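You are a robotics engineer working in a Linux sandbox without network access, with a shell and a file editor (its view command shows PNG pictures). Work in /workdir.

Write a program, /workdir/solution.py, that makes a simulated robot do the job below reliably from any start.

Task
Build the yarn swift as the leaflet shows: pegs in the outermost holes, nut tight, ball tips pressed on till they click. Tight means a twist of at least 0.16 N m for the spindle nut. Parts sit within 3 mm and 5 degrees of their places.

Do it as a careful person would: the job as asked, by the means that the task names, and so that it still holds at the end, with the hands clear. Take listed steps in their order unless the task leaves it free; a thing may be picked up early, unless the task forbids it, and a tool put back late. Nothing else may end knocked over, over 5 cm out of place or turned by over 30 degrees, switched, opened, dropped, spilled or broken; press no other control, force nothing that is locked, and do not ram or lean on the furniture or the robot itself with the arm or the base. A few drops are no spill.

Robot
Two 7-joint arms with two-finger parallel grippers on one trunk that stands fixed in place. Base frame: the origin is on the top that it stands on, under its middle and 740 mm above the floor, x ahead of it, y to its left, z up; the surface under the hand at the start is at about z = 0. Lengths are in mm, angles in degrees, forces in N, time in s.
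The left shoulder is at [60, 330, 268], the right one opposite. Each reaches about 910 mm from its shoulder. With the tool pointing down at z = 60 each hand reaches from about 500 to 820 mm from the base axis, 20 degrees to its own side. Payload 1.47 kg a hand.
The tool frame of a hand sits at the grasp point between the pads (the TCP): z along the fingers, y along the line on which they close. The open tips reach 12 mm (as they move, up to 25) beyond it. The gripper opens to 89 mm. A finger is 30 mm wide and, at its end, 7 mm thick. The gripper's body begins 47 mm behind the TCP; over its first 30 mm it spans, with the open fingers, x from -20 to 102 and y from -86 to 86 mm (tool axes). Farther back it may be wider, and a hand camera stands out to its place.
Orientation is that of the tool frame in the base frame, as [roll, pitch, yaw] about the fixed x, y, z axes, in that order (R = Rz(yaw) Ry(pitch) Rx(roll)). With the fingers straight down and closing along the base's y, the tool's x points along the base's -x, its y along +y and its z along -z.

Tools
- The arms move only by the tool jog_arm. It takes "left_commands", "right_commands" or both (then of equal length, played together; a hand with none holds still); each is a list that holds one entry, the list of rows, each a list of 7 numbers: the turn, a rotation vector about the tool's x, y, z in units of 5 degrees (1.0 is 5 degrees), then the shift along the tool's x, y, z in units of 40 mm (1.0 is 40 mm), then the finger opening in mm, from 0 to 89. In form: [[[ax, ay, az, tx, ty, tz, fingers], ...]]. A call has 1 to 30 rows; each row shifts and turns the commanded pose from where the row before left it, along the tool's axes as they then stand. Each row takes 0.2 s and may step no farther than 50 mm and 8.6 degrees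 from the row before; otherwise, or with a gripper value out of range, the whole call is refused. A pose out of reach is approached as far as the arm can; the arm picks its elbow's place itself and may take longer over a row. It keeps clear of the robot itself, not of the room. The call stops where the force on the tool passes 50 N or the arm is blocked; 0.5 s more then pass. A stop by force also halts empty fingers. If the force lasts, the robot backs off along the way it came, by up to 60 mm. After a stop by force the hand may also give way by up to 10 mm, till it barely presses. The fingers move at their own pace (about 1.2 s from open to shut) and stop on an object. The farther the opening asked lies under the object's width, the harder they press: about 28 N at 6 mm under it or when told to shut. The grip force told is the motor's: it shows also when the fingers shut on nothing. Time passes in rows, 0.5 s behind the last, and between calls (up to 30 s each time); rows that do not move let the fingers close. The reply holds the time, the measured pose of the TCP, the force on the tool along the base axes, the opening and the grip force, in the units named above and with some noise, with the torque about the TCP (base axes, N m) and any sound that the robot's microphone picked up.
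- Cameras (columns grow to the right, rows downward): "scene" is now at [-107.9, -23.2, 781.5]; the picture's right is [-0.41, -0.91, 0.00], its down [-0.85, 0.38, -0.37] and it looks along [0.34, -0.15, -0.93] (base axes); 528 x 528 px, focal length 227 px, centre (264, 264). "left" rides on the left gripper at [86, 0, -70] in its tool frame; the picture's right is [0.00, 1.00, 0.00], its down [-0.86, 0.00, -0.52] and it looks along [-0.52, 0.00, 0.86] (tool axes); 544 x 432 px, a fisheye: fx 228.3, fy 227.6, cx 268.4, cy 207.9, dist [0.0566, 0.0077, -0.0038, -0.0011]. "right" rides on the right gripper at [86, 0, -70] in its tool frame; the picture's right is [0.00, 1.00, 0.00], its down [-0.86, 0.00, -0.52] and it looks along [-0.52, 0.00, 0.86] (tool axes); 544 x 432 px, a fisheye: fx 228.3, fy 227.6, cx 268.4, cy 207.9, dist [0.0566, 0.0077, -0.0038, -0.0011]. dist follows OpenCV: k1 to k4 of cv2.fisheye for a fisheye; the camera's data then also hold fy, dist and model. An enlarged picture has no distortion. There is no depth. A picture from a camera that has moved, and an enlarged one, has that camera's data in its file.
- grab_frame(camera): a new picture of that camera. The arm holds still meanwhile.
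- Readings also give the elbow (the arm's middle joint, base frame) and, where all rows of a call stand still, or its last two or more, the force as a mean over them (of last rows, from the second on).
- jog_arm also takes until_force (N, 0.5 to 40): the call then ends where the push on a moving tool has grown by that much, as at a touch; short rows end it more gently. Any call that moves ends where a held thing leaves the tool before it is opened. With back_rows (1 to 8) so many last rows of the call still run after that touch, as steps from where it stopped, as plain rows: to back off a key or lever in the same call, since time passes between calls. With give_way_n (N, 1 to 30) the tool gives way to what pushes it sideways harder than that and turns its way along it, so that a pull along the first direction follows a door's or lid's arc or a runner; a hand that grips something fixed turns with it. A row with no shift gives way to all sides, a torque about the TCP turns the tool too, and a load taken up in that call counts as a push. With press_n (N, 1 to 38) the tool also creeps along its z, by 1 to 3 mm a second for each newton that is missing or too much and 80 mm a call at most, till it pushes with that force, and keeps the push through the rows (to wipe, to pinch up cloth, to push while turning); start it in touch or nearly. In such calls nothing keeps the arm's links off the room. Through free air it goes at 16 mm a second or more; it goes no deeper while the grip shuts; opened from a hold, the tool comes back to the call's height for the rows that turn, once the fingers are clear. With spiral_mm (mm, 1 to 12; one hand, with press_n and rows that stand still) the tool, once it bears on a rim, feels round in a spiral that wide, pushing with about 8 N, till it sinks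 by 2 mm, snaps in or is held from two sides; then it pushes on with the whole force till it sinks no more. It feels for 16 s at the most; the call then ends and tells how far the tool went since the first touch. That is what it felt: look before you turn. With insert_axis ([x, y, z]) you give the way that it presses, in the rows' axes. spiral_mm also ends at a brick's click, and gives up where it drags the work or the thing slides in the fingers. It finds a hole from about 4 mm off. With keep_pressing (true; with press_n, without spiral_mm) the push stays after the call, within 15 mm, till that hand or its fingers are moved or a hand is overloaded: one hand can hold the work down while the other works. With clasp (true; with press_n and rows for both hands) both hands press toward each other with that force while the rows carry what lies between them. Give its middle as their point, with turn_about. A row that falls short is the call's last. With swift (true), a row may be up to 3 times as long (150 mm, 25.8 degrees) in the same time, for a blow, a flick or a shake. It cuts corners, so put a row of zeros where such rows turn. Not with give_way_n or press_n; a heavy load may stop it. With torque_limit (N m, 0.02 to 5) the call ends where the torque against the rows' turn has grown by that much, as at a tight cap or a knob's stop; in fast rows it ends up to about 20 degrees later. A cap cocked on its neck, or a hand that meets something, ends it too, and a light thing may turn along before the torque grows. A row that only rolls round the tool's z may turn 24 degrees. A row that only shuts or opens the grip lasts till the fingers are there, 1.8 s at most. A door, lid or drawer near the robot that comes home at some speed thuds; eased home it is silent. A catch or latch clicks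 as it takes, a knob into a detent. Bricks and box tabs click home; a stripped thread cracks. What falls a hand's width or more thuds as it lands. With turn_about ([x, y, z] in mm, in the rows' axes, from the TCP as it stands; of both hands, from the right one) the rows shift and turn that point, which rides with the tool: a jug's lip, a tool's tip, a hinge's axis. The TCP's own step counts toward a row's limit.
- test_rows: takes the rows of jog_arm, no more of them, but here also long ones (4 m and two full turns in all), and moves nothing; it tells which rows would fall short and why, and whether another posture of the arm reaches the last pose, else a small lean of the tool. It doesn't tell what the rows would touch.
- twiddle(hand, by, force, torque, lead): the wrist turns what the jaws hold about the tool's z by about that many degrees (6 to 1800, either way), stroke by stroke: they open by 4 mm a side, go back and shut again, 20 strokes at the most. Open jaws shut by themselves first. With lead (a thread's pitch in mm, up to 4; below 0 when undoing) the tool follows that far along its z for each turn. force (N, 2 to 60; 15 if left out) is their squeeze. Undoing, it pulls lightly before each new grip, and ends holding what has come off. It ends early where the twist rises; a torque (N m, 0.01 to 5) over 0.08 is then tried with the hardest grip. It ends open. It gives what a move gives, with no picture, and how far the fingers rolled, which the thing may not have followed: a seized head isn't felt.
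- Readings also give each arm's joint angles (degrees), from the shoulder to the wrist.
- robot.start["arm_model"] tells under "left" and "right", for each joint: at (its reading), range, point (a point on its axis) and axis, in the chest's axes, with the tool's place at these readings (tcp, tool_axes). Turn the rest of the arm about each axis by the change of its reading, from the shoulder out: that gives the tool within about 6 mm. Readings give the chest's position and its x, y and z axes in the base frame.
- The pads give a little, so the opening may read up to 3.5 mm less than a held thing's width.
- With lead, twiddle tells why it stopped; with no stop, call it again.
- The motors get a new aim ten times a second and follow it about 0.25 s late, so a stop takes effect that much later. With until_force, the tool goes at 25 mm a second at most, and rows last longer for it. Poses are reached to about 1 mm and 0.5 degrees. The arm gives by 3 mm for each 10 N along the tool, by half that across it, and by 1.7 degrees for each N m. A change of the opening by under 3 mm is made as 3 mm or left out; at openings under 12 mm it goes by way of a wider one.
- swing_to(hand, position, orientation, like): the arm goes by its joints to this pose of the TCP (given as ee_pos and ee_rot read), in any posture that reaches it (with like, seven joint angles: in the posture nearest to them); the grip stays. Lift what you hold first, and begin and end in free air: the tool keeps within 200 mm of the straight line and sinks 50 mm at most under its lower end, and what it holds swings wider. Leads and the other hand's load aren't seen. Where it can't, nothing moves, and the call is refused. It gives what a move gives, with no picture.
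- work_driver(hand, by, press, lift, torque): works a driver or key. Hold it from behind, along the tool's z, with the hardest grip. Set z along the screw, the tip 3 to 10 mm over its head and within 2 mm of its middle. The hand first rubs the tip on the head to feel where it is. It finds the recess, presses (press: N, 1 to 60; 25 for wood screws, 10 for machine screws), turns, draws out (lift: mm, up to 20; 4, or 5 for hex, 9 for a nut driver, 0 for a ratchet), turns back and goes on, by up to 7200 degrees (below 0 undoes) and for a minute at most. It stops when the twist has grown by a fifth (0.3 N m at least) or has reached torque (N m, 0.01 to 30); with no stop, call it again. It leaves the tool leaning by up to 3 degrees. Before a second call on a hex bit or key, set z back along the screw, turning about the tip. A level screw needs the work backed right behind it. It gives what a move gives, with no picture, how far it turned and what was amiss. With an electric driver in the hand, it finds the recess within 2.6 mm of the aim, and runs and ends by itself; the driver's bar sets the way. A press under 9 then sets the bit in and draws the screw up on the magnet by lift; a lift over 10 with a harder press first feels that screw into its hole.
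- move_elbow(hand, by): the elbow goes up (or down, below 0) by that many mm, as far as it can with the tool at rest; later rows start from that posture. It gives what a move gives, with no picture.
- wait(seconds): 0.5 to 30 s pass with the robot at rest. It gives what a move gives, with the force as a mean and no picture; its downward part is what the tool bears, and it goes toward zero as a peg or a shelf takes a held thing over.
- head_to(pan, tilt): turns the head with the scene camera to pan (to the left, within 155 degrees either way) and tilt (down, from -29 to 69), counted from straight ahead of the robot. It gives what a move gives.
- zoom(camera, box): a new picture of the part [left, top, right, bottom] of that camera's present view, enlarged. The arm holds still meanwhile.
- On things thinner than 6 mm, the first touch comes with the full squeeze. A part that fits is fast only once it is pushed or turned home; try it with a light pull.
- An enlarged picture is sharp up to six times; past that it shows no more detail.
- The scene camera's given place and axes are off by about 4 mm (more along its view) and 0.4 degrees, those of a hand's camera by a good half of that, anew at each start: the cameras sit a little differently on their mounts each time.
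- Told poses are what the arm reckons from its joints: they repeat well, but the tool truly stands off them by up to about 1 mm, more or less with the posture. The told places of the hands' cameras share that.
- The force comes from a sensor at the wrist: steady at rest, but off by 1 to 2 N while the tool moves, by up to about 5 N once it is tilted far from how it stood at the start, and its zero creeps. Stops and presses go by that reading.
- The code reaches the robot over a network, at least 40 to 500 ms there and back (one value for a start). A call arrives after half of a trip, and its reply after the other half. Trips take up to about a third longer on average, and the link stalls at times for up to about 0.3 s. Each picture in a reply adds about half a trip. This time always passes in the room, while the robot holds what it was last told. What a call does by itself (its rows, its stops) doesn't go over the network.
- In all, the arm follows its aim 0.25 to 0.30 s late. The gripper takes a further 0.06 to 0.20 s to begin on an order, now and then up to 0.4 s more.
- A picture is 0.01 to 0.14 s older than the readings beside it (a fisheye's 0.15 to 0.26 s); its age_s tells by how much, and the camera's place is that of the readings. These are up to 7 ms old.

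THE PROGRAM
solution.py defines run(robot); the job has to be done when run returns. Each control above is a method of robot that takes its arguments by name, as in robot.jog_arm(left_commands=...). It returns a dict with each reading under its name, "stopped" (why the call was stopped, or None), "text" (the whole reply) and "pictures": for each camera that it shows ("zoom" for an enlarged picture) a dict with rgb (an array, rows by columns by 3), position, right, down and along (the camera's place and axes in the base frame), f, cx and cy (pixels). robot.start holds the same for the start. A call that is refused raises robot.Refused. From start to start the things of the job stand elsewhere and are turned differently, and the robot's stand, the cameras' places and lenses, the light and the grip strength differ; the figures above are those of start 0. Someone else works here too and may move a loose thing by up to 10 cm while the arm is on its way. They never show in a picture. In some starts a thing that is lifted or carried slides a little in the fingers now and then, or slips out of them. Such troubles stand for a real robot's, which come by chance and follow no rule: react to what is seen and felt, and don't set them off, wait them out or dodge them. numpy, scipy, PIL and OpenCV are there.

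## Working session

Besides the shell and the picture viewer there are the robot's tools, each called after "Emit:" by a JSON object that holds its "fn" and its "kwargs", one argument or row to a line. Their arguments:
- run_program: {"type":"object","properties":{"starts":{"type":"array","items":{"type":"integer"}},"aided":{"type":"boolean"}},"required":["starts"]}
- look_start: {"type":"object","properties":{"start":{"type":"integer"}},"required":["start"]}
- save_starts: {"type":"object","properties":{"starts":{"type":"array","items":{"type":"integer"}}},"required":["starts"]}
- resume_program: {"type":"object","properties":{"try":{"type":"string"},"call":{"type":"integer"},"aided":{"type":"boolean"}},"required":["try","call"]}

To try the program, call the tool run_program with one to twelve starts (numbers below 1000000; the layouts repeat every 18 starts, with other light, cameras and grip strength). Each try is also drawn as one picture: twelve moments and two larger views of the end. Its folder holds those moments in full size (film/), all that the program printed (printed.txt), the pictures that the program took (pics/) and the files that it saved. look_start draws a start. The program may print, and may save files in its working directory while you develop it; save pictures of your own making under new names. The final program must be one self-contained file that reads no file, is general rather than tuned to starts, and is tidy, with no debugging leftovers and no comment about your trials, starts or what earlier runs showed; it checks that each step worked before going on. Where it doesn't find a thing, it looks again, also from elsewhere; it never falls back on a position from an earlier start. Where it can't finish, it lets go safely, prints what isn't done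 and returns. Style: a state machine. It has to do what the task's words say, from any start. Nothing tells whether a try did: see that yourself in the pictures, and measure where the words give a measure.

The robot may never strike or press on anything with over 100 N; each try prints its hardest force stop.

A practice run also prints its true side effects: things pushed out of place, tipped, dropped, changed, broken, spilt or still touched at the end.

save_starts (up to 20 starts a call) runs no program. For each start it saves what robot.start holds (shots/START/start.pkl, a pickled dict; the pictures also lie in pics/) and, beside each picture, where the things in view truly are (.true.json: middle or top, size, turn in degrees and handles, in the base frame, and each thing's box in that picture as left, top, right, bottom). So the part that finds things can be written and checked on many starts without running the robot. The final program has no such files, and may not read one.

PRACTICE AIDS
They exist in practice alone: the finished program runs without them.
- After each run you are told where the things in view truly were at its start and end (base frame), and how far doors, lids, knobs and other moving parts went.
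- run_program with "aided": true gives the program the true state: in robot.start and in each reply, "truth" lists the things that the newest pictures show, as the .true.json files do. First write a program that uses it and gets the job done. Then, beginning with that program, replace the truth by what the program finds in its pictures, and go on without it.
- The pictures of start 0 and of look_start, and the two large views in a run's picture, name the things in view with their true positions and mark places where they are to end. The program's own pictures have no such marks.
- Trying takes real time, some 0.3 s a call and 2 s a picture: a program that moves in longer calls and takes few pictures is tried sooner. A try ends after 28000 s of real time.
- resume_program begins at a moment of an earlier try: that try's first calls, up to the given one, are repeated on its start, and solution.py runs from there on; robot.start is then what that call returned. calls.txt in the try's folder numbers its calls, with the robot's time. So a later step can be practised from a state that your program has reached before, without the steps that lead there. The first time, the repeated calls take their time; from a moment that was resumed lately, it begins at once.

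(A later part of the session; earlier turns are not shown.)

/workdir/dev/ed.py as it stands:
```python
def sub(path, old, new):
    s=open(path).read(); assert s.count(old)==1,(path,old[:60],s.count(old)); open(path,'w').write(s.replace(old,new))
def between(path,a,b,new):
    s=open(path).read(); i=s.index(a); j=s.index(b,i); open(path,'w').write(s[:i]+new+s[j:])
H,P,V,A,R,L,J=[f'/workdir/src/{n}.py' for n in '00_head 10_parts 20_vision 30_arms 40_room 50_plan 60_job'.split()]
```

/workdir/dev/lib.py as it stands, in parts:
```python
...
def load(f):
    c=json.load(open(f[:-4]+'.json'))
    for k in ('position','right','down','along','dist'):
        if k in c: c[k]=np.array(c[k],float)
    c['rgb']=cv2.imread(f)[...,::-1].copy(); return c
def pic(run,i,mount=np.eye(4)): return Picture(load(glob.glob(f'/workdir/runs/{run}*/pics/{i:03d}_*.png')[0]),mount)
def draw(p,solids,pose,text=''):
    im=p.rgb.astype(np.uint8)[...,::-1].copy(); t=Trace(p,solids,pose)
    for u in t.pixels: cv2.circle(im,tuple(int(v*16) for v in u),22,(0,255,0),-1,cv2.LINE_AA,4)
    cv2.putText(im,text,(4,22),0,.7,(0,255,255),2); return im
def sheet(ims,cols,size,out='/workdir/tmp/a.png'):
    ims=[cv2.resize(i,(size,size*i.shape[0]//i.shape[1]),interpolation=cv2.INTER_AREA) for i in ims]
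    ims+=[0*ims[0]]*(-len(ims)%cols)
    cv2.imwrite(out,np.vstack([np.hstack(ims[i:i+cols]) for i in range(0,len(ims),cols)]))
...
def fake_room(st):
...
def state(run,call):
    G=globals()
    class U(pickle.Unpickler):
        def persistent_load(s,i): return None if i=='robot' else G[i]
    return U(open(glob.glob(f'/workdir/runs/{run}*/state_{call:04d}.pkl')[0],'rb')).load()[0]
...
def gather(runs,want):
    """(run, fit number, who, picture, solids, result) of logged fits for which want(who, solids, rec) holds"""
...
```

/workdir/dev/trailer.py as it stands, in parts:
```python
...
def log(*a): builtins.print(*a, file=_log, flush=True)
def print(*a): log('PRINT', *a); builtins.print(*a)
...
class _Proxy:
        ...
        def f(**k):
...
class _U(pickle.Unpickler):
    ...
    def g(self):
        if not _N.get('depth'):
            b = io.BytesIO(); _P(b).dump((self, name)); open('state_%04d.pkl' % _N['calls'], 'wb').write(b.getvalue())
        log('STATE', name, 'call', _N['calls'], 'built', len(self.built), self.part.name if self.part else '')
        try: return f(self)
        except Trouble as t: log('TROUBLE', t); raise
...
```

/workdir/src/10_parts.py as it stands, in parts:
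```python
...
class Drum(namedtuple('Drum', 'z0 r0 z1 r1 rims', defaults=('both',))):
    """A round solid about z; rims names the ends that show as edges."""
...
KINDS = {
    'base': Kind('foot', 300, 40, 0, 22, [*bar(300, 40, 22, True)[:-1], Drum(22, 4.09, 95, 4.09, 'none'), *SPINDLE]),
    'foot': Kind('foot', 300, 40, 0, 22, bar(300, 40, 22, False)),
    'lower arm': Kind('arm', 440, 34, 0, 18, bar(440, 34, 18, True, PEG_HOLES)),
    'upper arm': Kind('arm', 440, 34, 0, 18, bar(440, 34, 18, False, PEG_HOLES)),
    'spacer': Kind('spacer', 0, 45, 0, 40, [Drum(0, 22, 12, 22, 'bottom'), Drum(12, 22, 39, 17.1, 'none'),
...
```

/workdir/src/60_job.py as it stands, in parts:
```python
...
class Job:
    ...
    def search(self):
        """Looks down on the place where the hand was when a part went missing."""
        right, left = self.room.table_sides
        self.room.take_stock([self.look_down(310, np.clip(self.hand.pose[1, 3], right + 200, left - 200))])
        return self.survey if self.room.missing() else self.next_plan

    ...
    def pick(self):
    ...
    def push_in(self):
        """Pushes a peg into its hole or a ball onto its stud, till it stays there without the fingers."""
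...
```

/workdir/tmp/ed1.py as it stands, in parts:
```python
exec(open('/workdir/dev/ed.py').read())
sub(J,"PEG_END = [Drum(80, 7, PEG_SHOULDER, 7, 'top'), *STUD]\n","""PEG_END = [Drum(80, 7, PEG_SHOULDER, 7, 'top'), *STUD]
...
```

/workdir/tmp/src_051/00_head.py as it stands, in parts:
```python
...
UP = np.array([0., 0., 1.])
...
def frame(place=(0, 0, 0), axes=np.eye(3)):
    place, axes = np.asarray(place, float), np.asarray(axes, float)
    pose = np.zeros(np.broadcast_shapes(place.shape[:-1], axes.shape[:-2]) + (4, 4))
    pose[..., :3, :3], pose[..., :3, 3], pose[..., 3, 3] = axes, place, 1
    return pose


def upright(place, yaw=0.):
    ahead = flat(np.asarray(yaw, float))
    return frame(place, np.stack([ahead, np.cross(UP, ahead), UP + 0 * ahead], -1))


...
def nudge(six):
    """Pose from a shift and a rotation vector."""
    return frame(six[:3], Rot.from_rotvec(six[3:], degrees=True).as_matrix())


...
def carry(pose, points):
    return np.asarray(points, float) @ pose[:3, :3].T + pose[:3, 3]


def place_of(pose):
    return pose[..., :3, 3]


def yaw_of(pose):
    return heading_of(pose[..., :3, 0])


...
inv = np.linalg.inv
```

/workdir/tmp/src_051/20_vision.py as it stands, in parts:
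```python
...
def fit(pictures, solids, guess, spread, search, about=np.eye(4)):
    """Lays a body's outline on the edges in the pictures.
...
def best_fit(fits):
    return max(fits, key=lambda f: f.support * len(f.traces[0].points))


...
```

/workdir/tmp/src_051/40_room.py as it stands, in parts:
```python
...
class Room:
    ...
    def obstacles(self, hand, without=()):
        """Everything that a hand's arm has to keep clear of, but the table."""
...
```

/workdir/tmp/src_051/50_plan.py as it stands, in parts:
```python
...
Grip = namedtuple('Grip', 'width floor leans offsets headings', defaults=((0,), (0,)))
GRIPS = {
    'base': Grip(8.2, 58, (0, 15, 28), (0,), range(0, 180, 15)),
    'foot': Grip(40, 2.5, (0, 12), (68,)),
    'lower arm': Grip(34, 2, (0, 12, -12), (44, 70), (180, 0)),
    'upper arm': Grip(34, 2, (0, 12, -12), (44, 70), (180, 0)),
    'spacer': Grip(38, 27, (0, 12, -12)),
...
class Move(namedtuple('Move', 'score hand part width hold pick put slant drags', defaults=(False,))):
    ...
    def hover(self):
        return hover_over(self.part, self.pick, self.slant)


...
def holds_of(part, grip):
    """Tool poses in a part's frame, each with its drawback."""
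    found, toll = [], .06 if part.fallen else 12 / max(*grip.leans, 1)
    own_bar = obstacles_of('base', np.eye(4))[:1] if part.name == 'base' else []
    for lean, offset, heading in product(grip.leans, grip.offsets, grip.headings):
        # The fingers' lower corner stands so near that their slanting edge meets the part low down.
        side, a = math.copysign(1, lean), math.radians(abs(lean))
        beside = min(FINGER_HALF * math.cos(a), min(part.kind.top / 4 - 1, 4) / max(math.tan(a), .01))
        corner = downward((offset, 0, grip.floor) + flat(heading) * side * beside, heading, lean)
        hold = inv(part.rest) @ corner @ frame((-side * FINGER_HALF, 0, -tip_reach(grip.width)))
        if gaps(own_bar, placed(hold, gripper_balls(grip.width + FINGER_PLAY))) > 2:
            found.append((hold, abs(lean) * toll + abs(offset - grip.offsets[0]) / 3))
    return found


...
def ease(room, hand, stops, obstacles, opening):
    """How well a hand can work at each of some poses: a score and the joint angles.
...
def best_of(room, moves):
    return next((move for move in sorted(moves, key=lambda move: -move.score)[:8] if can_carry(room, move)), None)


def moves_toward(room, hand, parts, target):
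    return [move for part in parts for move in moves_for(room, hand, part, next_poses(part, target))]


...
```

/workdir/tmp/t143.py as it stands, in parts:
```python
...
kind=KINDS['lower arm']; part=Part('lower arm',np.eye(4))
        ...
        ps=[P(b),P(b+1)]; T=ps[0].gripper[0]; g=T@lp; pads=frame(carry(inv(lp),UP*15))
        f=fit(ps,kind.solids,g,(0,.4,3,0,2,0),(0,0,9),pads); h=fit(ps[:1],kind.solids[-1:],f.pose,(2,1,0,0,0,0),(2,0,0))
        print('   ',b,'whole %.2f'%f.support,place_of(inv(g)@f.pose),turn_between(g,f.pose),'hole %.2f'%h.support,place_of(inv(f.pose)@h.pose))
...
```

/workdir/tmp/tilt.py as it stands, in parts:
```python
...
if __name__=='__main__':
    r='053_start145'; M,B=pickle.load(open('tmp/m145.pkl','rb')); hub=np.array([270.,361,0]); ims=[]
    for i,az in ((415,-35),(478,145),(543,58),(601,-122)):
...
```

```bash
cd /workdir; cat > tmp/t17.py <<'E'
exec(open('dev/lib.py').read())
import re
for run in ('051_start125','048_start107','042_start89'):
    d=glob.glob('runs/'+run)[0]
    cs=[int(m[1]) for m in re.finditer(r'STATE pick call (\d+) built 4',open(d+'/log.txt').read())]
    j=state(run,cs[-1]); room=j.room; part=j.part
    for h in j.hands: h.shortfalls=[]
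    print(run,place_of(part.pose),yaw_of(part.pose),j.worker.name,'site',place_of(j.site),yaw_of(j.site))
    for off in (34,38,44,48,52,56,60,65,70):
        GRIPS['lower arm']=Grip(34,2,(0,12,-12),(off,),(180,0))
        ms=moves_toward(room,j.worker,[part],j.place); m=best_of(room,ms)
        if m:
            sc,q=ease(room,j.worker,[m.pick[None],m.hover[None]],room.obstacles(j.worker,without=[part]),48)
        print('  ',off,len(ms),m and ('%.1f'%m.score,place_of(m.pick),yaw_of(m.hold),sc,q))
E
python3 tmp/t17.py; cat src/40_room.py
```

```text
051_start125 [192.33 463.29   0.  ] 11.094288854939895 left site [330.76 140.11   0.  ] 131.42056074766356
   34 4 ('27.1', array([230.7 , 470.81,  29.1 ]), np.float64(0.0), array([19.35]), array([[-36.24, -13.77,   0.  , 169.3 ,  -8.7 ,  35.67, -17.57]]))
   38 4 ('27.5', array([234.62, 471.58,  29.1 ]), np.float64(0.0), array([19.7]), array([[-35.85, -13.01,   0.  , 168.6 ,  -8.58,  35.64, -17.29]]))
   44 4 ('27.8', array([240.51, 472.73,  29.1 ]), np.float64(0.0), array([20.]), array([[-35.29, -11.89,   0.  , 167.54,  -8.4 ,  35.62, -16.88]]))
   48 3 ('27.8', array([244.44, 473.5 ,  29.1 ]), np.float64(0.0), array([20.]), array([[-34.93, -11.16,   0.  , 166.82,  -8.28,  35.63, -16.63]]))
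   52 7 ('27.8', array([248.36, 474.27,  29.1 ]), np.float64(0.0), array([20.]), array([[-34.58, -10.44,   0.  , 166.11,  -8.16,  35.64, -16.38]]))
   56 7 ('29.5', array([247.28, 474.06,  26.52]), np.float64(0.0), array([9.84]), array([[-37.52, -17.37,   0.  , 175.83,  -0.  ,  21.54, -26.43]]))
   60 7 ('33.0', array([251.21, 474.83,  26.52]), np.float64(0.0), array([13.35]), array([[-37.09, -16.53,   0.  , 175.14,  -0.  ,  21.39, -26.  ]]))
   65 5 ('36.5', array([256.12, 475.79,  26.52]), np.float64(0.0), array([16.86]), array([[-36.58, -15.5 ,   0.  , 174.27,  -0.  ,  21.23, -25.49]]))
   70 5 ('37.0', array([261.02, 476.76,  26.52]), np.float64(0.0), array([17.3]), array([[-36.09, -14.5 ,   0.  , 173.4 ,   0.  ,  21.1 , -24.99]]))
048_start107 [191.8  463.04   0.  ] 10.964769623443756 left site [313.47 202.72   0.  ] 126.42233009708737
   34 2 ('27.3', array([230.18, 470.48,  29.1 ]), np.float64(0.0), array([19.26]), array([[-36.28, -14.01,   0.  , 169.47,  -8.74,  35.73, -17.71]]))
   38 2 ('27.6', array([234.11, 471.24,  29.1 ]), np.float64(0.0), array([19.62]), array([[-35.89, -13.24,   0.  , 168.77,  -8.62,  35.69, -17.42]]))
   44 2 ('28.0', array([240.  , 472.38,  29.1 ]), np.float64(0.0), array([20.]), array([[-35.32, -12.12,   0.  , 167.71,  -8.44,  35.67, -17.01]]))
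   48 2 ('28.0', array([243.93, 473.14,  29.1 ]), np.float64(0.0), array([20.]), array([[-34.96, -11.39,   0.  , 167.  ,  -8.32,  35.67, -16.75]]))
   52 6 ('28.0', array([247.85, 473.9 ,  29.1 ]), np.float64(0.0), array([20.]), array([[-34.6 , -10.67,   0.  , 166.29,  -8.2 ,  35.68, -16.5 ]]))
   56 6 ('28.8', array([246.78, 473.69,  26.52]), np.float64(0.0), array([8.93]), array([[-37.57, -17.63,   0.  , 176.  ,  -0.  ,  21.63, -26.61]]))
   60 6 ('32.3', array([250.7 , 474.45,  26.52]), np.float64(0.0), array([12.43]), array([[-37.14, -16.78,   0.  , 175.31,   0.  ,  21.48, -26.18]]))
   65 6 ('36.7', array([255.61, 475.41,  26.52]), np.float64(0.0), array([16.78]), array([[-36.62, -15.75,   0.  , 174.44,  -0.  ,  21.31, -25.66]]))
   70 6 ('37.1', array([260.52, 476.36,  26.52]), np.float64(0.0), array([17.21]), array([[-36.12, -14.75,   0.  , 173.57,  -0.  ,  21.18, -25.16]]))
042_start89 [193.25 463.32   0.  ] 11.17982945803981 left site [304.94 198.39   0.  ] 121.73717948717947
   34 2 ('27.4', array([231.6, 470.9,  29.1]), np.float64(0.0), array([19.39]), array([[-36.18, -13.71,   0.  , 169.22,  -8.64,  35.71, -17.48]]))
   38 2 ('27.7', array([235.52, 471.67,  29.1 ]), np.float64(0.0), array([19.74]), array([[-35.8 , -12.96,   0.  , 168.51,  -8.52,  35.68, -17.2 ]]))
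   44 2 ('28.0', array([241.41, 472.84,  29.1 ]), np.float64(0.0), array([20.]), array([[-35.24, -11.84,   0.  , 167.45,  -8.35,  35.66, -16.8 ]]))
   48 2 ('28.0', array([245.33, 473.61,  29.1 ]), np.float64(0.0), array([20.]), array([[-34.88, -11.11,   0.  , 166.74,  -8.23,  35.67, -16.54]]))
   52 6 ('28.0', array([249.26, 474.39,  29.1 ]), np.float64(0.0), array([20.]), array([[-34.53, -10.39,   0.  , 166.02,  -8.11,  35.68, -16.29]]))
   56 6 ('30.2', array([248.18, 474.17,  26.52]), np.float64(0.0), array([10.23]), array([[-37.45, -17.32,   0.  , 175.76,   0.  ,  21.56, -26.27]]))
   60 6 ('33.7', array([252.11, 474.95,  26.52]), np.float64(0.0), array([13.74]), array([[-37.03, -16.47,   0.  , 175.06,   0.  ,  21.41, -25.85]]))
   65 6 ('36.8', array([257.01, 475.92,  26.52]), np.float64(0.0), array([16.9]), array([[-36.52, -15.45,   0.  , 174.19,   0.  ,  21.25, -25.34]]))
   70 4 ('37.3', array([261.92, 476.89,  26.52]), np.float64(0.0), array([17.34]), array([[-36.03, -14.45,   0.  , 173.32,  -0.  ,  21.13, -24.85]]))


# ---------------------------------------------------------------- keeping clear of things

# A box about a pose; radius rounds its upright edges outward and pad all of them.
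Obstacle = namedtuple('Obstacle', 'pose half radius pad', defaults=(0., 0.))
TABLE_FAR, WALL_GAP = 750., 85.
# Nearer than this to the other arm, or to a shoulder's column, the robot may refuse a move.
ARM_GAP, COLUMN_GAP = 64., 16.
LEAFLET_SLANT, LEAFLET_LEAN = 305., 30.


def post(x, y, radius, bottom, top):
    return Obstacle(frame((x, y, (bottom + top) / 2)), (0, 0, (top - bottom) / 2), radius)


MAST = [post(0, 0, 52, 0, 98), Obstacle(nudge([-72, 0, 450, 0, -4.6, 0]), (0, 0, 380), 34.)]


def obstacles_of(name, pose):
    kind = KINDS[name]
    if name == 'leaflet':
        sheet = pose @ nudge([0, 0, 0, -LEAFLET_LEAN, 0, 0]) @ frame((0, 0, LEAFLET_SLANT / 2))
        return [Obstacle(sheet, (kind.length / 2, 2, LEAFLET_SLANT / 2)),
                Obstacle(pose @ frame((0, 230, kind.top / 2)), (kind.length / 2, 80, kind.top / 2))]
    middle, half = pose @ frame((0, 0, (kind.bottom + kind.top) / 2)), (kind.top - kind.bottom) / 2
    if not kind.length:
        return [Obstacle(middle, (0, 0, half), kind.width / 2)]
    found = [Obstacle(middle, (kind.length / 2, kind.width / 2, half))]
    if name == 'base':
        found.append(Obstacle(pose @ frame((0, 0, SPINDLE_TOP / 2)), (0, 0, SPINDLE_TOP / 2), 4.))
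    return found


def gaps(obstacles, balls):
    """The least distance between the obstacles and each row of balls (x, y, z, radius)."""
    centres = balls[..., :3].reshape(-1, 3).T
    least = np.full(centres.shape[1], 999.)
    for o in obstacles:
        x, y, z = abs(o.pose[:3, :3].T @ (centres - place_of(o.pose)[:, None])) - np.reshape(o.half, (3, 1))
        side = np.sqrt(np.maximum(x, 0) ** 2 + np.maximum(y, 0) ** 2) + np.minimum(np.maximum(x, y), 0) - o.radius
        gap = np.sqrt(np.maximum(side, 0) ** 2 + np.maximum(z, 0) ** 2) + np.minimum(np.maximum(side, z), 0)
        least = np.minimum(least, gap - o.pad)
    return (least.reshape(balls.shape[:-1]) - balls[..., 3]).min(-1)


def placed(poses, balls):
    """Balls given in a frame, at each of that frame's poses."""
    centres = balls[:, :3] @ np.swapaxes(poses[..., :3, :3], -1, -2) + place_of(poses)[..., None, :]
    return np.concatenate([centres, np.broadcast_to(balls[:, 3:], centres.shape[:-1] + (1,))], -1)


def part_balls(name):
    kind = KINDS[name]
    if kind.length:
        end = (kind.length - kind.width) / 2 + 4
        return np.array([(x, 0, kind.top / 2, kind.width / 2) for x in np.linspace(-end, end, int(end / 10))])
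    heights = np.arange(kind.bottom + 7, kind.top, 14) if name == 'peg' else [kind.top / 2]
    return np.array([(0, 0, z, kind.width / 2) for z in heights])


def gripper_balls(opening):
    pad, tip, knuckle = opening / 2, tip_reach(opening), 33 + .43 * opening
    half = [(x, pad + 3.5, tip - 4, 4) for x in (-11, 0, 11)]
    half += [(x, pad + 6, tip - back, 6.5) for x in (-9, 9) for back in (15, 27)]
    half += [(0, pad + 16, -14, 15), (0, knuckle, -34, 16), (0, 28, -64, 20), (0, 16, -112, 34), (-34, 8, -92, 20)]
    middle = [(0, 0, -66, 19), (50, 0, -80, 18), (86, 0, -72, 20), (0, 0, -160, 44)]
    return np.array(half + [(x, -y, z, r) for x, y, z, r in half] + middle)


def arm_balls(chain, q):
    """Balls along the upper arm and along the rest of the arm, and the tool's poses."""
    points, axes, tool = chain.forward(q)
    shoulder, top, elbow, wrist, hub = (points[:, j] for j in (1, 2, 3, 4, 6))
    fore = unit(axes[:, 4] * np.sign(dot(axes[:, 4], wrist - elbow))[:, None])

    def stack(*balls):
        return np.stack([np.c_[centre, np.full(len(q), radius)] for centre, radius in balls], 1)

    upper = stack((shoulder, 68), *((shoulder + (top - shoulder) * share, 62) for share in (.25, .5, .75)))
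    rest = stack((elbow, 80), *((wrist - fore * back, 56) for back in (280, 210, 140, 70)), (wrist, 60),
                 (hub, 44), (hub - tool[:, :3, 2] * 50, 48), (hub - tool[:, :3, 2] * 97, 56))
    return upper, rest, tool


def shortest_way(chain, nodes, clearance, margin):
    """The joint angles on the way from the first node to the second; near these two it may pass closer than margin."""
    allowed = np.minimum(clearance(nodes) - 3, margin)
    cost = norm((nodes[:, None] - nodes) * [1, 1, 1, .7, .3, .3, .3]) + 25
    clear = set()
    while True:
        before = dijkstra(cost, indices=0, return_predecessors=True)[1]
        if before[1] < 0:
            return None
        path = [1]
        while path[0]:
            path.insert(0, before[path[0]])
        for a, b in set(zip(path, path[1:])) - clear:
            line = np.linspace(nodes[a], nodes[b], 6 + int(abs(nodes[b] - nodes[a]).max() / 2))
            gone = np.r_[0, np.cumsum(norm(np.diff(place_of(chain.forward(line)[2]), axis=0)))] * margin / 250
            needed = np.minimum(allowed[a] + gone, allowed[b] + gone[-1] - gone)
            if np.any(clearance(line) < np.minimum(needed, margin)):
                cost[a, b] = cost[b, a] = 0
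                break
            clear.add((a, b))
        else:
            return nodes[path[1:]]


class Room:
    """What stands where, and ways for the arms between it."""
    MARGIN = 25.

    def __init__(self, hands, table_sides):
        self.hands, self.table_sides, self.leeway = hands, table_sides, 0.
        self.parts = [Part(name) for name in KIT]

    def named(self, *names):
        return [part for part in self.parts if part.name in names]

    def missing(self):
        return [part for part in self.parts if part.pose is None]

    def shapes(self, parts):
        return [o for part in parts if part.pose is not None for o in obstacles_of(part.name, part.pose)]

    def take_stock(self, pictures):
        """Looks for the missing parts in pictures from high up.

        Where these show the whole table, dim signs count for a part that was seen before.
        """
        seen, robot = {}, MAST + self.columns()
        for part in self.missing():
            if part in self.racked():
                continue
            patches = [part.kind.patch] + ['tipped base'] * bool(part.name == 'base' and part.misses)
            if patches[0] not in seen:
                seen[patches[0]] = [(s, place_of(picture.pose)) for picture, patch in product(pictures, patches)
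                                    for s in sight(picture, patch)]
            taken = robot + self.shapes(other for other in self.parts if other not in self.racked())
            tall = robot + self.shapes(other for other in self.parts if other.name == 'leaflet'
                                       or other.kind.patch == patches[0] and (other.fitted or other.name == 'peg'))
            free = [s._replace(score=s.score - .12 * sum(norm(place_of(s.pose - miss)) < 15 for miss in part.misses))
                    for s, eye in seen[patches[0]] if gaps(taken, np.array([[*place_of(s.pose)[:2], 3, 6]])) > 0
                    and gaps(tall, np.linspace([*place_of(s.pose), 6], [*eye, 6], 60)) > 0]
            best = max(free, key=lambda s: s.score, default=None)
            if best and best.score > (DIM if part.misses and len(pictures) > 1 else 1):
                part.find(best.pose)
                self.fill_rack()

    def racked(self):
        """The pegs that have not left the rack."""
        return [peg for peg in self.named('peg') if not (peg.fitted or peg.misses)]

    def fill_rack(self):
        rack, = self.named('rack')
        for peg, x in zip(self.named('peg'), RACK_PLACES):
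            if rack.pose is not None and peg in self.racked():
                peg.pose = rack.pose @ frame((x, 0, rack.kind.top))

    def on_table(self, balls):
        x, y = balls[..., 0], balls[..., 1]
        return np.all((x > 0) & (y > self.table_sides[0]) & (y < self.table_sides[1]), -1)

    def walls(self):
        return [Obstacle(frame((0, self.table_sides[0] - WALL_GAP - 500, 0)), (2000, 500, 2000)),
                Obstacle(frame((TABLE_FAR + WALL_GAP + 500, 0, 0)), (500, 2000, 2000))]

    def columns(self):
        return [post(*hand.chain.shoulder[:2], 64, 0, 290) for hand in self.hands]

    def obstacles(self, hand, without=()):
        """Everything that a hand's arm has to keep clear of, but the table."""
        found = self.walls() + MAST + [column._replace(pad=COLUMN_GAP - self.leeway) for column in self.columns()]
        for other in self.hands:
            if other is not hand:
                upper, rest, tool = arm_balls(other.chain, other.joints[None])
                balls = np.vstack([upper[0], rest[0], placed(tool[0], gripper_balls(other.opening)[-8:])])
                found += [Obstacle(frame(ball[:3]), (0, 0, 0), 0., ball[3] + ARM_GAP - self.leeway) for ball in balls]
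        return found + self.shapes(part for part in self.parts if part is not hand.load and part not in without)

    def clearance(self, hand, q, obstacles, tool_balls):
        """How far the arm, with these balls at its tool, keeps from the obstacles and from itself."""
        upper, rest, tool = arm_balls(hand.chain, q)
        carried = placed(tool, tool_balls)
        apart = norm(carried[:, :, None, :3] - upper[:, None, :, :3]) - carried[:, :, None, 3] - upper[:, None, :, 3]
        return np.minimum.reduce([gaps(obstacles, np.hstack([rest, carried])), apart.min((1, 2)),
                                  gaps(self.walls(), upper) + self.MARGIN])

    def route(self, hand, start, goal, obstacles, tool_balls):
        """Joint angles to swing through, one after the other, from start to goal; or None."""
        obstacles = obstacles + [Obstacle(frame((0, 0, -500)), (2000, 2000, 500))]
        ends = hand.chain.forward(np.stack([start, goal]))[2]
        vias = [raised(end, by) for end in ends for by in (40, 90, 150, 220)]
        vias += [shifted(end, (by, 0, by / 2)) for end in ends for by in (70, 150)]
        vias += [raised(end @ frame(UP * ahead), by) for end in ends if end[2, 2] > -.95
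                 for ahead, by in ((60, 70), (-50, 15), (-120, 40))]
        foot = hand.chain.shoulder * [1, 1, 0]
        for share in (0, .5, 1):
            pose = hand.chain.forward((start + (goal - start) * share)[None])[2][0]
            out = unit(place_of(pose) * [1, 1, 0] - foot)
            vias += [frame(foot + out * radius + UP * z, pose[:3, :3])
                     for radius in (240, 340, 440) for z in (200, 290, 380)]
        q, ok = hand.chain.inverse(np.array(vias))
        q = np.vstack([q[ok], *hand.trail])

        def clearance(joints):
            return self.clearance(hand, joints, obstacles, tool_balls)

        for margin in (self.MARGIN, self.MARGIN / 3):
            path = shortest_way(hand.chain, np.vstack([start, goal, q[clearance(q) > margin]]), clearance, margin)
            if path is not None:
                return path
        return None

    def travel(self, hand, goal):
        """Swings a hand, with what it holds, to a pose in free air."""
        q, ok = hand.chain.inverse(goal)
        obstacles, balls = self.obstacles(hand), gripper_balls(hand.width)
        free = ok[0] and self.clearance(hand, q, obstacles, balls)[0] > -5
        if hand.load:
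            balls = np.vstack([balls, placed(hand.load_pose, part_balls(hand.load.name))])
        path = self.route(hand, hand.joints, q[0], obstacles, balls) if free else None
        if path is None:
            raise Trouble(f'the {hand.name} hand has no free way to {place_of(goal).round()}')
        stops, hand.trail = [], [hand.joints, *path]
        for a, b in zip(hand.trail, path):
            count = 1 + int(abs(b - a)[0] / 75)
            stops += [a + (b - a) * (k + 1) / count for k in range(count)]
        for joints in stops[:-1]:
            hand.swing(hand.chain.forward(joints[None])[2][0], joints)
        hand.swing(goal, stops[-1])
```

```bash
cd /workdir; python3 - <<'E'
s=open('tmp/t143.py').read()
s=s.replace("f=fit(ps,kind.solids,g,(0,.4,3,0,2,0),(0,0,9),pads); h","t0=time.time(); F=[fit(ps,kind.solids,g@pads@nudge([0,0,0,0,p,0])@inv(pads),(0,.4,3,0,2,0),(0,0,9),pads) for p in (0,-4,4,-8,8,12)]; print('      ',['%.2f*%d'%(f.support,len(f.traces[0].points)) for f in F],'%.1fs'%(time.time()-t0)); f=best_fit(F); h")
open('tmp/t143.py','w').write(s)
E
python3 tmp/t143.py; grep -h -A0 "measure_load" runs/051_start12[456]/log.txt | awk '$7>150' | head -20
```

```text
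0.9545355192915674 [-0.53  1.56  4.14] [302.78 199.28   0.01]
168 whole 0.44 [ 0.37  0.05 -0.  ] hole 0.56 [ 0.98 -0.08  0.  ]
       ['0.17*229', '0.32*323', '0.20*145', '0.14*360', '0.12*143', '0.06*152'] 1.2s
    175 whole 0.32 [ 1.13  0.05 -6.55] [ 0.   -4.18  0.  ] hole 0.49 [ 0.7  -0.68  0.  ]
       ['0.17*226', '0.33*321', '0.19*145', '0.13*360', '0.12*143', '0.09*152'] 1.3s
    180 whole 0.33 [ 1.09  0.03 -6.61] [-0.   -3.95  0.  ] hole 0.48 [ 0.65 -0.6   0.  ]
207 whole 0.37 [-0.48  0.12  0.  ] hole 0.60 [ 1.02 -0.39  0.  ]
       ['0.15*154', '0.29*370', '0.18*149', '0.36*361', '0.09*146', '0.11*148'] 1.2s
    213 whole 0.36 [ 2.16 -0.8  -9.01] [ 0.   -7.86 -0.  ] hole 0.45 [0.04 0.1  0.  ]
244 whole 0.22 [-0.01  0.11  0.  ] hole 0.60 [ 3.6  -0.02  0.  ]
       ['0.42*224', '0.14*341', '0.31*154', '0.07*360', '0.21*101', '0.18*100'] 1.1s
    251 whole 0.42 [-0.06  0.   -1.34] [-0.   0.3 -0. ] hole 0.64 [ 0.83 -0.67  0.  ]
       ['0.13*150', '0.02*373', '0.05*207', '0.03*372', '0.12*156', '0.24*146'] 1.3s
    276 whole 0.24 [-1.6   0.48 11.95] [-0.   12.65 -0.  ] hole 0.14 [ 0.22 -0.22  0.  ]
302 whole 0.45 [-0.72  0.11  0.  ] hole 0.64 [ 1.17 -0.37  0.  ]
       ['0.25*163', '0.13*337', '0.29*144', '0.16*361', '0.21*142', '0.09*153'] 1.2s
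    308 whole 0.16 [  2.6    0.69 -13.81] [-0.   -6.62  0.  ] hole 0.00 [-0.  0.  0.]
       ['0.23*147', '0.02*310', '0.05*197', '0.06*370', '0.11*155', '0.26*144'] 1.2s
    337 whole 0.26 [-1.61  0.51 11.73] [ 0.   12.37 -0.  ] hole 0.14 [ 0.46 -0.22  0.  ]
363 whole 0.22 [-1.65  0.08 -0.  ] hole 0.52 [ 3.86 -0.12  0.  ]
       ['0.50*245', '0.13*341', '0.26*155', '0.08*361', '0.25*101', '0.23*102'] 1.4s
    369 whole 0.50 [ 0.21 -0.21 -1.63] [ 0.   -0.98  0.  ] hole 0.72 [ 0.29 -0.36  0.  ]
  fit 46 measure_load sup 0.73 n 194 at [256.3  86.8   0.2] d [-1.5 -0.1  0. ] [0. 0. 0.]
  fit 48 measure_load sup 0.73 n 195 at [ 276.1 -225.9  144. ] d [ 0.1 -0.  -0.3] [-0.  -0.4  0. ]
  fit 83 measure_load sup 0.88 n 169 at [ 367.3 -488.4   22. ] d [-0.5  0.3  0. ] [0. 0. 0.]
  fit 84 measure_load sup 0.87 n 191 at [352.3 -38.8 147.1] d [ 0.3  0.2 -0.6] [ 0.  -0.3  0. ]
  fit 89 measure_load sup 0.88 n 169 at [350.6 -40.7  92.2] d [-0.8 -0.3 -0.2] [-0.   0.9 -0. ]
  fit 92 measure_load sup 0.91 n 172 at [ 313.3 -496.7   22. ] d [0.3 0.1 0. ] [0. 0. 0.]
  fit 93 measure_load sup 0.87 n 194 at [ 203.2 -410.   148. ] d [-0.1  0.4 -0. ] [ 0.   0.1 -0. ]
  fit 98 measure_load sup 0.85 n 194 at [ 202.4 -409.7   90.9] d [-1.1 -0.   0.5] [-0.  1. -0.]
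  fit 101 measure_load sup 0.81 n 166 at [ 259.2 -505.5   22. ] d [-0.3 -0.2  0. ] [0. 0. 0.]
  fit 102 measure_load sup 0.85 n 166 at [ 462.6 -297.5  148.3] d [-0.2  0.3  0.1] [-0.   0.2 -0. ]
  fit 107 measure_load sup 0.87 n 166 at [ 462.5 -296.6   91.8] d [ 0.1 -0.1 -0.5] [ 0.  -0.1  0. ]
  fit 110 measure_load sup 0.92 n 172 at [ 205.5 -513.4   22. ] d [ 0.  -0.2 -0. ] [0. 0. 0.]
  fit 111 measure_load sup 0.86 n 173 at [  90.6 -151.5  148.9] d [-0.2  0.3  0.1] [0.  0.2 0. ]
  fit 116 measure_load sup 0.90 n 172 at [  89.2 -150.1   90.4] d [ 0.4 -0.2 -0.1] [-0.  -0.4 -0. ]
  fit 48 measure_load sup 0.75 n 176 at [190.8 463.4   0.3] d [-1.4  0.3  0. ] [0. 0. 0.]
  fit 50 measure_load sup 0.72 n 175 at [332.9 141.2 145.8] d [0.  0.5 0.4] [-0. -0.  0.]
  fit 60 measure_load sup 0.73 n 185 at [332.5 140.9 139.9] d [ 0.7  0.2 -4.6] [ 0.  -3.3 -0. ]
  fit 119 measure_load sup 0.92 n 169 at [351.2   3.   22. ] d [ 0.2 -0.1  0. ] [0. 0. 0.]
  fit 120 measure_load sup 0.85 n 167 at [460.1 -12.2 148.2] d [-0.   0.1  0.1] [-0.  0. -0.]
  fit 125 measure_load sup 0.89 n 192 at [455.9 -14.1  91.3] d [-0.4  0.4 -0.5] [-0.   0.4  0. ]
```

View /workdir/tmp/a.png

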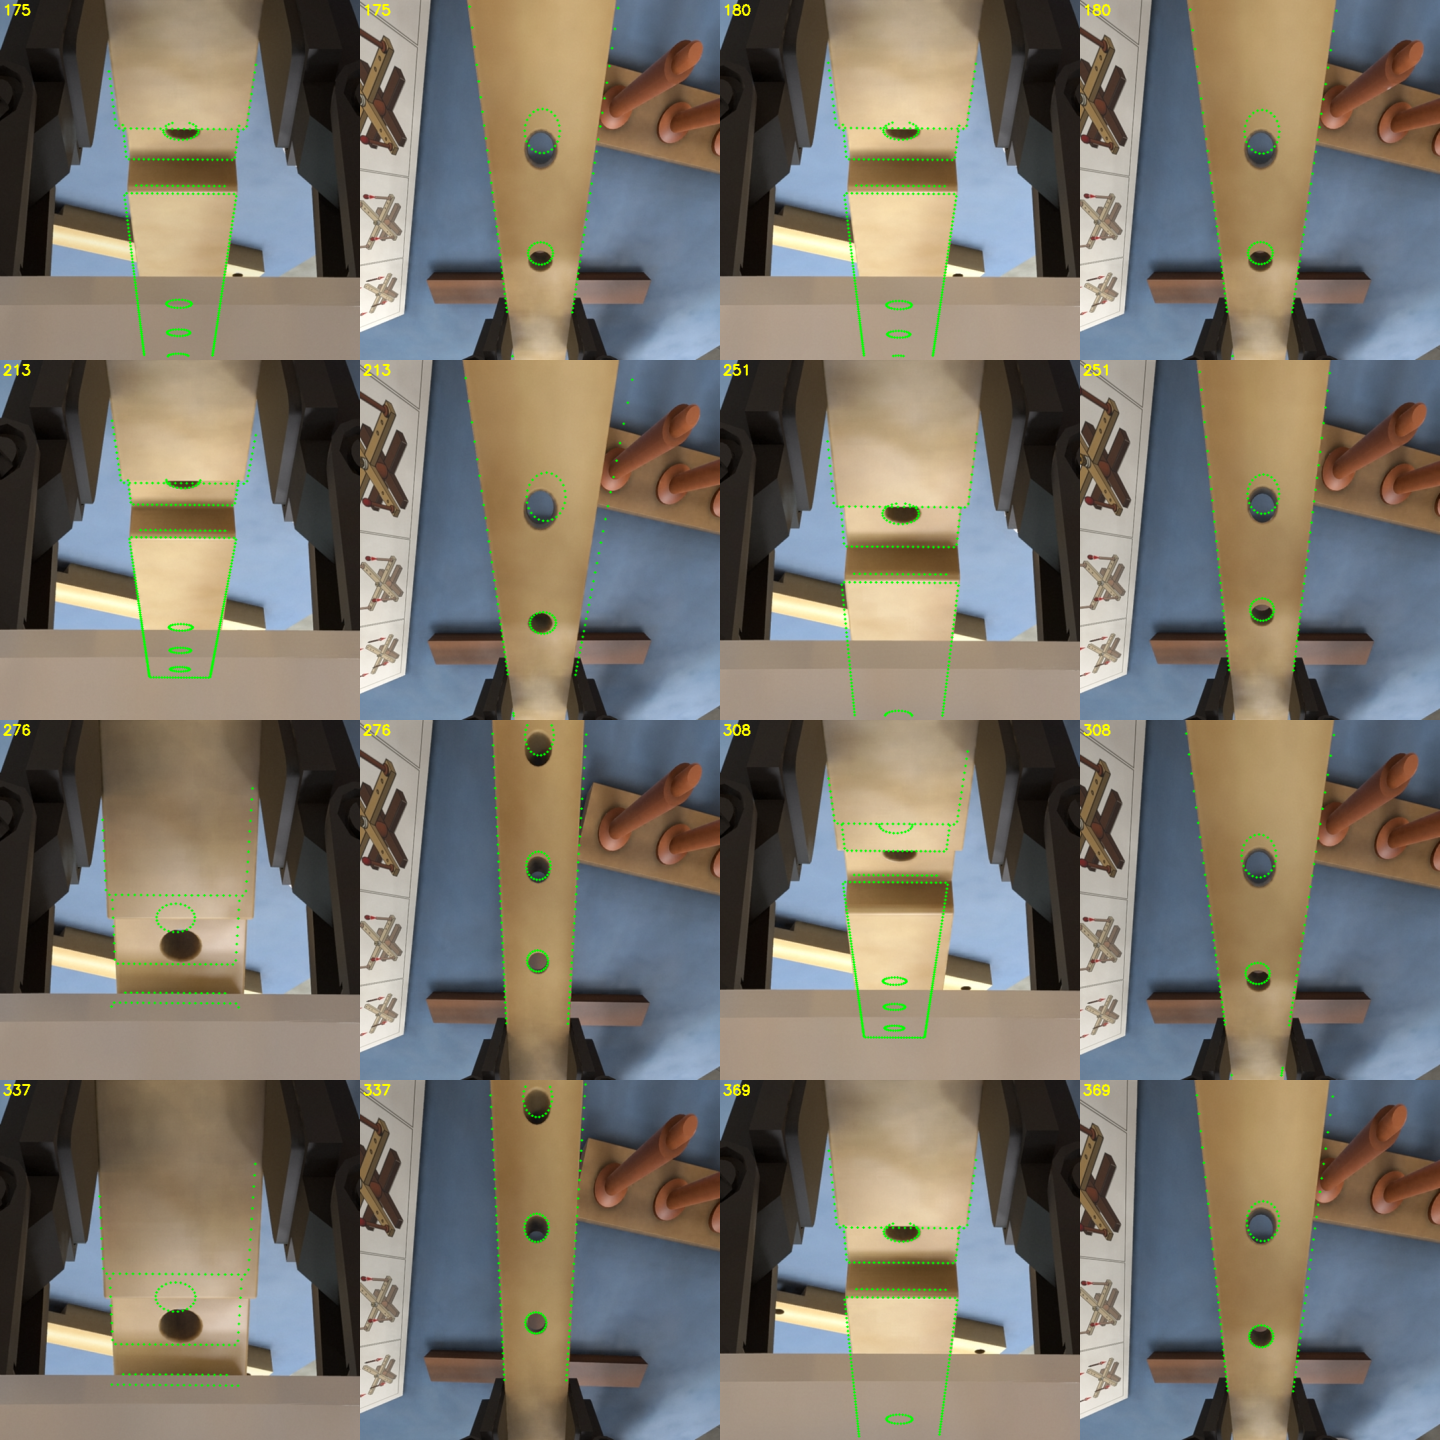

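```bash
cd /workdir; python3 - <<'E'
exec(open('/workdir/dev/ed.py').read())
sub(L,"abs(lean) * toll + abs(offset - grip.offsets[0]) / 3))","abs(lean) * toll + (offset - grip.offsets[0]) ** 2 / 30))")
E
cat > tmp/v.py <<'E'
exec(open('dev/lib.py').read())
def im(r,i):
    x=pic(r,i).rgb.astype(np.uint8)[...,::-1].copy(); cv2.putText(x,str(i),(4,30),0,1,(0,255,255),2); return x
sheet([im('049_start120',583),im('053_start145',758),im('053_start145',698),im('053_start145',637)],4,400)
E
python3 tmp/v.py
```

```text
(no output)
```

View /workdir/tmp/a.png

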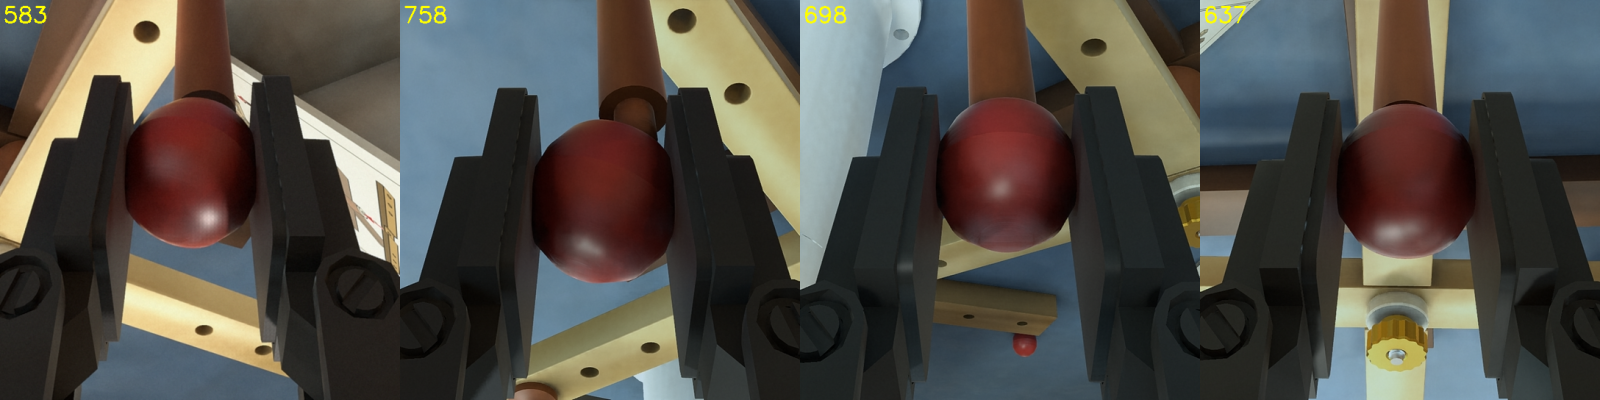

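```bash
cd /workdir; cat > tmp/shaft.py <<'E'
exec(open('dev/lib.py').read())
import re
SH=[Drum(-36,6.85,-10,6.85,'none')]
def off(P,ball,tool):
    g=frame(place_of(ball),upright((0,0,0),yaw_of(tool))[:3,:3])
    f=fit([P],SH,g,(0,5,0,2,0,0),(0,10,0)); return f.support,place_of(inv(g)@f.pose)[1]
E=fake_room(0).hands[0].eye
for r,i,M in (('049_start120',583,np.eye(4)),*[('053_start145',i,pickle.load(open('tmp/m145.pkl','rb'))[0]) for i in (758,698,637)]):
    P=pic(r,i,M); T=P.told@inv(E); P.gripper=(T,26,25)
    b=fit([P],KINDS['ball'].solids,frame(carry(T,UP*26)),(4,4,4,0,0,0),(6,6,6)); print(r,i,'%.2f'%b.support,'sup %.2f off %.1f'%off(P,b.pose,T))
A=[]
for d in sorted(sum([glob.glob(f'runs/{a}*') for a in ('036','037','042','048','051')],[])):
    out=[]; log=open(d+'/log.txt').read(); want={}
    for p in re.split(r'^(?=STATE )',log,flags=re.M):
        if re.match(r'STATE push_in.*ball',p):
            m=re.search(r'fit (\d+) measure_load',p); h=re.findall(r'push F \S+ h (\S+)',p)
            if m: want[int(m[1])]=h[-1]+('!' if 'TROUBLE' in p else '')
    for _,n,who,P,S,pose in gather([d],lambda who,S,r: r[0] in want):
        s,o=off(P,pose,P.gripper[0]); out.append('h%-5s %.2f %4.1f'%(want[n],s,o)); A.append(o)
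    print(d[5:],' | '.join(out),flush=True)
print(np.sort(np.abs(A))[-20:])
E
python3 tmp/shaft.py
```

```text
049_start120 583 0.78 sup 0.96 off -2.7
053_start145 758 0.93 sup 0.85 off -5.9
053_start145 698 0.95 sup 1.00 off 0.1
053_start145 637 0.95 sup 1.00 off -0.0
036_start36 
036_start38 
036_start39 
036_start42 
036_start43 
036_start44 
036_start45 
036_start48 
036_start49 
036_start50 
036_start51 
036_start53 
037_start54 
037_start55 
037_start56 
037_start57 
037_start58 
037_start59 
037_start60 
037_start61 
037_start62 
037_start63 
037_start64 
037_start65 
042_start88 h4.1   1.00  0.0 | h5.1   1.00 -0.1 | h4.2   1.00  0.0 | h4.3   1.00 -0.0
042_start89 h3.0   1.00  1.4 | h4.8   1.00  0.0 | h3.9   0.96 -0.2 | h4.0   1.00 -0.0
042_start90 h4.1   1.00  0.0 | h3.4   1.00  2.5 | h4.1   1.00 -1.3 | h4.4   1.00 -0.0
042_start91 h3.9   1.00  0.3 | h4.5   1.00  0.1 | h4.0   1.00 -0.1 | h3.7   1.00  0.0
042_start92 h4.5   1.00 -0.3 | h4.7   1.00 -0.2 | h4.3   1.00 -0.0 | h4.3   1.00 -0.1
042_start93 h4.4   1.00  0.1 | h4.5   1.00  0.0 | h4.2   1.00  0.0 | h4.0   1.00  0.1
042_start94 h4.4   1.00  0.2 | h5.5   1.00  0.0 | h3.7   1.00 -0.2 | h4.5   1.00 -0.1
042_start95 h4.7   1.00  0.0 | h4.4   1.00  0.2 | h4.2   1.00  0.0 | h4.5   1.00  0.0
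042_start96 h4.4   1.00  0.2 | h6.0   1.00  0.0 | h4.0   1.00  0.0 | h4.2   1.00 -0.0
042_start97 h3.3   1.00  0.2 | h4.7   1.00 -0.1 | h4.0   1.00  0.1 | h4.0   1.00  0.0
042_start98 h4.3   1.00 -0.1 | h4.2   1.00 -0.1 | h3.9   1.00  0.4 | h3.6   1.00  0.1
042_start99 h4.4   0.96  2.4 | h4.6   0.96  0.0 | h3.7   1.00 -0.1 | h4.5   1.00  0.9
048_start100 h4.3   1.00  0.1 | h4.5   1.00 -0.1 | h4.5   1.00 -0.1 | h4.1   1.00  0.1
048_start101 h4.1   1.00 -0.1 | h4.5   0.81 -0.1 | h4.4   0.96  0.5 | h4.0   1.00 -0.1
048_start102 h4.4   1.00 -0.1 | h4.7   1.00 -0.1 | h4.0   1.00  0.2 | h4.4   1.00 -0.0
048_start103 h4.1   1.00 -0.0 | h4.4   1.00 -0.1 | h4.5   0.78 -0.0 | h4.4   1.00 -0.2
048_start104 h3.9   1.00  0.1 | h4.2   1.00  0.3 | h4.5   0.96 -0.0 | h4.4   1.00 -0.0
048_start105 h4.4   0.96  0.2 | h4.3   1.00  0.1 | h3.2   1.00  0.2 | h4.3   1.00 -0.1
048_start106 h4.2   1.00  0.2 | h4.3   1.00 -0.1 | h4.3   1.00 -0.2 | h3.8   1.00 -0.1
048_start107 h4.2   1.00  0.0 | h5.7   1.00  0.1 | h4.3   1.00 -0.0 | h4.1   1.00 -0.1
048_start108 h4.1   1.00 -0.0 | h4.4   1.00  0.0 | h4.3   1.00 -0.2 | h4.3   1.00  0.0
048_start109 h4.8   1.00 -0.2 | h4.5   1.00  0.3 | h4.4   1.00  0.5 | h4.4   1.00  0.1
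048_start110 h4.2   1.00 -0.6 | h4.3   1.00  0.1 | h4.3   0.96 -0.4 | h4.0   1.00 -0.0
048_start111 h4.2   1.00  0.1 | h4.5   1.00  0.0 | h4.1   1.00 -0.2 | h4.3   1.00 -0.0
051_start118 h4.4   1.00 -0.0 | h4.9   1.00  0.0 | h3.5   1.00  0.0 | h4.0   1.00  0.0
051_start120 h4.2   1.00  0.1 | h6.2   1.00  0.2 | h4.3   1.00 -0.0 | h4.0   1.00 -0.0
051_start124 h4.3   1.00 -0.1 | h4.3   1.00  0.0 | h4.1   1.00  0.1 | h3.6   1.00  0.0
051_start125 h4.5   1.00  0.1 | h4.5   1.00 -0.0 | h4.1   1.00 -0.0 | h4.1   1.00 -0.3
051_start126 h3.8   1.00  0.0 | h3.5   0.96 -0.2 | h4.1   1.00  0.0 | h4.0   1.00  0.0
051_start127 h4.4   1.00  0.1 | h4.4   1.00 -0.1 | h4.3   1.00 -0.0
051_start128 h5.1   1.00  0.1 | h4.8   1.00  0.2 | h4.2   1.00 -0.0 | h3.5   1.00 -0.1
051_start129 h4.4   0.96  0.1 | h4.5   0.81 -0.4 | h4.4   1.00  0.0 | h4.4   0.50  0.4
051_start130 h4.4   1.00  0.2 | h4.6   1.00  0.1 | h4.3   1.00 -0.1 | h4.0   1.00 -0.2
051_start131 h4.2   1.00  0.0 | h4.5   1.00  0.0 | h3.9   1.00 -0.1 | h1.7   1.00  0.3
051_start132 h4.2   1.00  0.0 | h4.3   1.00  0.3 | h4.3   0.88 -0.0 | h4.3   1.00 -0.1
051_start133 h4.4   1.00  0.6 | h4.4   1.00 -0.1 | h4.0   1.00  0.0 | h4.1   1.00 -0.1
[0.25 0.26 0.26 0.27 0.29 0.3  0.3  0.36 0.36 0.36 0.36 0.48 0.5  0.55 0.59 0.88 1.29 1.39 2.4  2.49]
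```

```bash
cd /workdir; cat > tmp/shaft2.py <<'E'
s=open('tmp/shaft.py').read()
s=s.replace("('036','037','042','048','051')","('042_start89','042_start90','042_start99')").replace("A.append(o)","A.append(o); (abs(o)>.8) and (ims.append(draw(P,S,pose,'%s %d %.1f'%(d[-2:],n,o))),print(d,n))").replace("A=[]","A=[]; ims=[]")
exec(s); sheet(ims,5,320)
E
python3 tmp/shaft2.py | tail -12
```

```text
053_start145 758 0.93 sup 0.85 off -5.9
053_start145 698 0.95 sup 1.00 off 0.1
053_start145 637 0.95 sup 1.00 off -0.0
runs/042_start89 307
042_start89 h3.0   1.00  1.4 | h4.8   1.00  0.0 | h3.9   0.96 -0.2 | h4.0   1.00 -0.0
runs/042_start90 152
runs/042_start90 159
042_start90 h4.1   1.00  0.0 | h3.4   1.00  2.5 | h4.1   1.00 -1.3 | h4.4   1.00 -0.0
runs/042_start99 96
runs/042_start99 115
042_start99 h4.4   0.96  2.4 | h4.6   0.96  0.0 | h3.7   1.00 -0.1 | h4.5   1.00  0.9
[0.   0.01 0.03 0.04 0.04 0.12 0.16 0.88 1.29 1.39 2.4  2.49]
```

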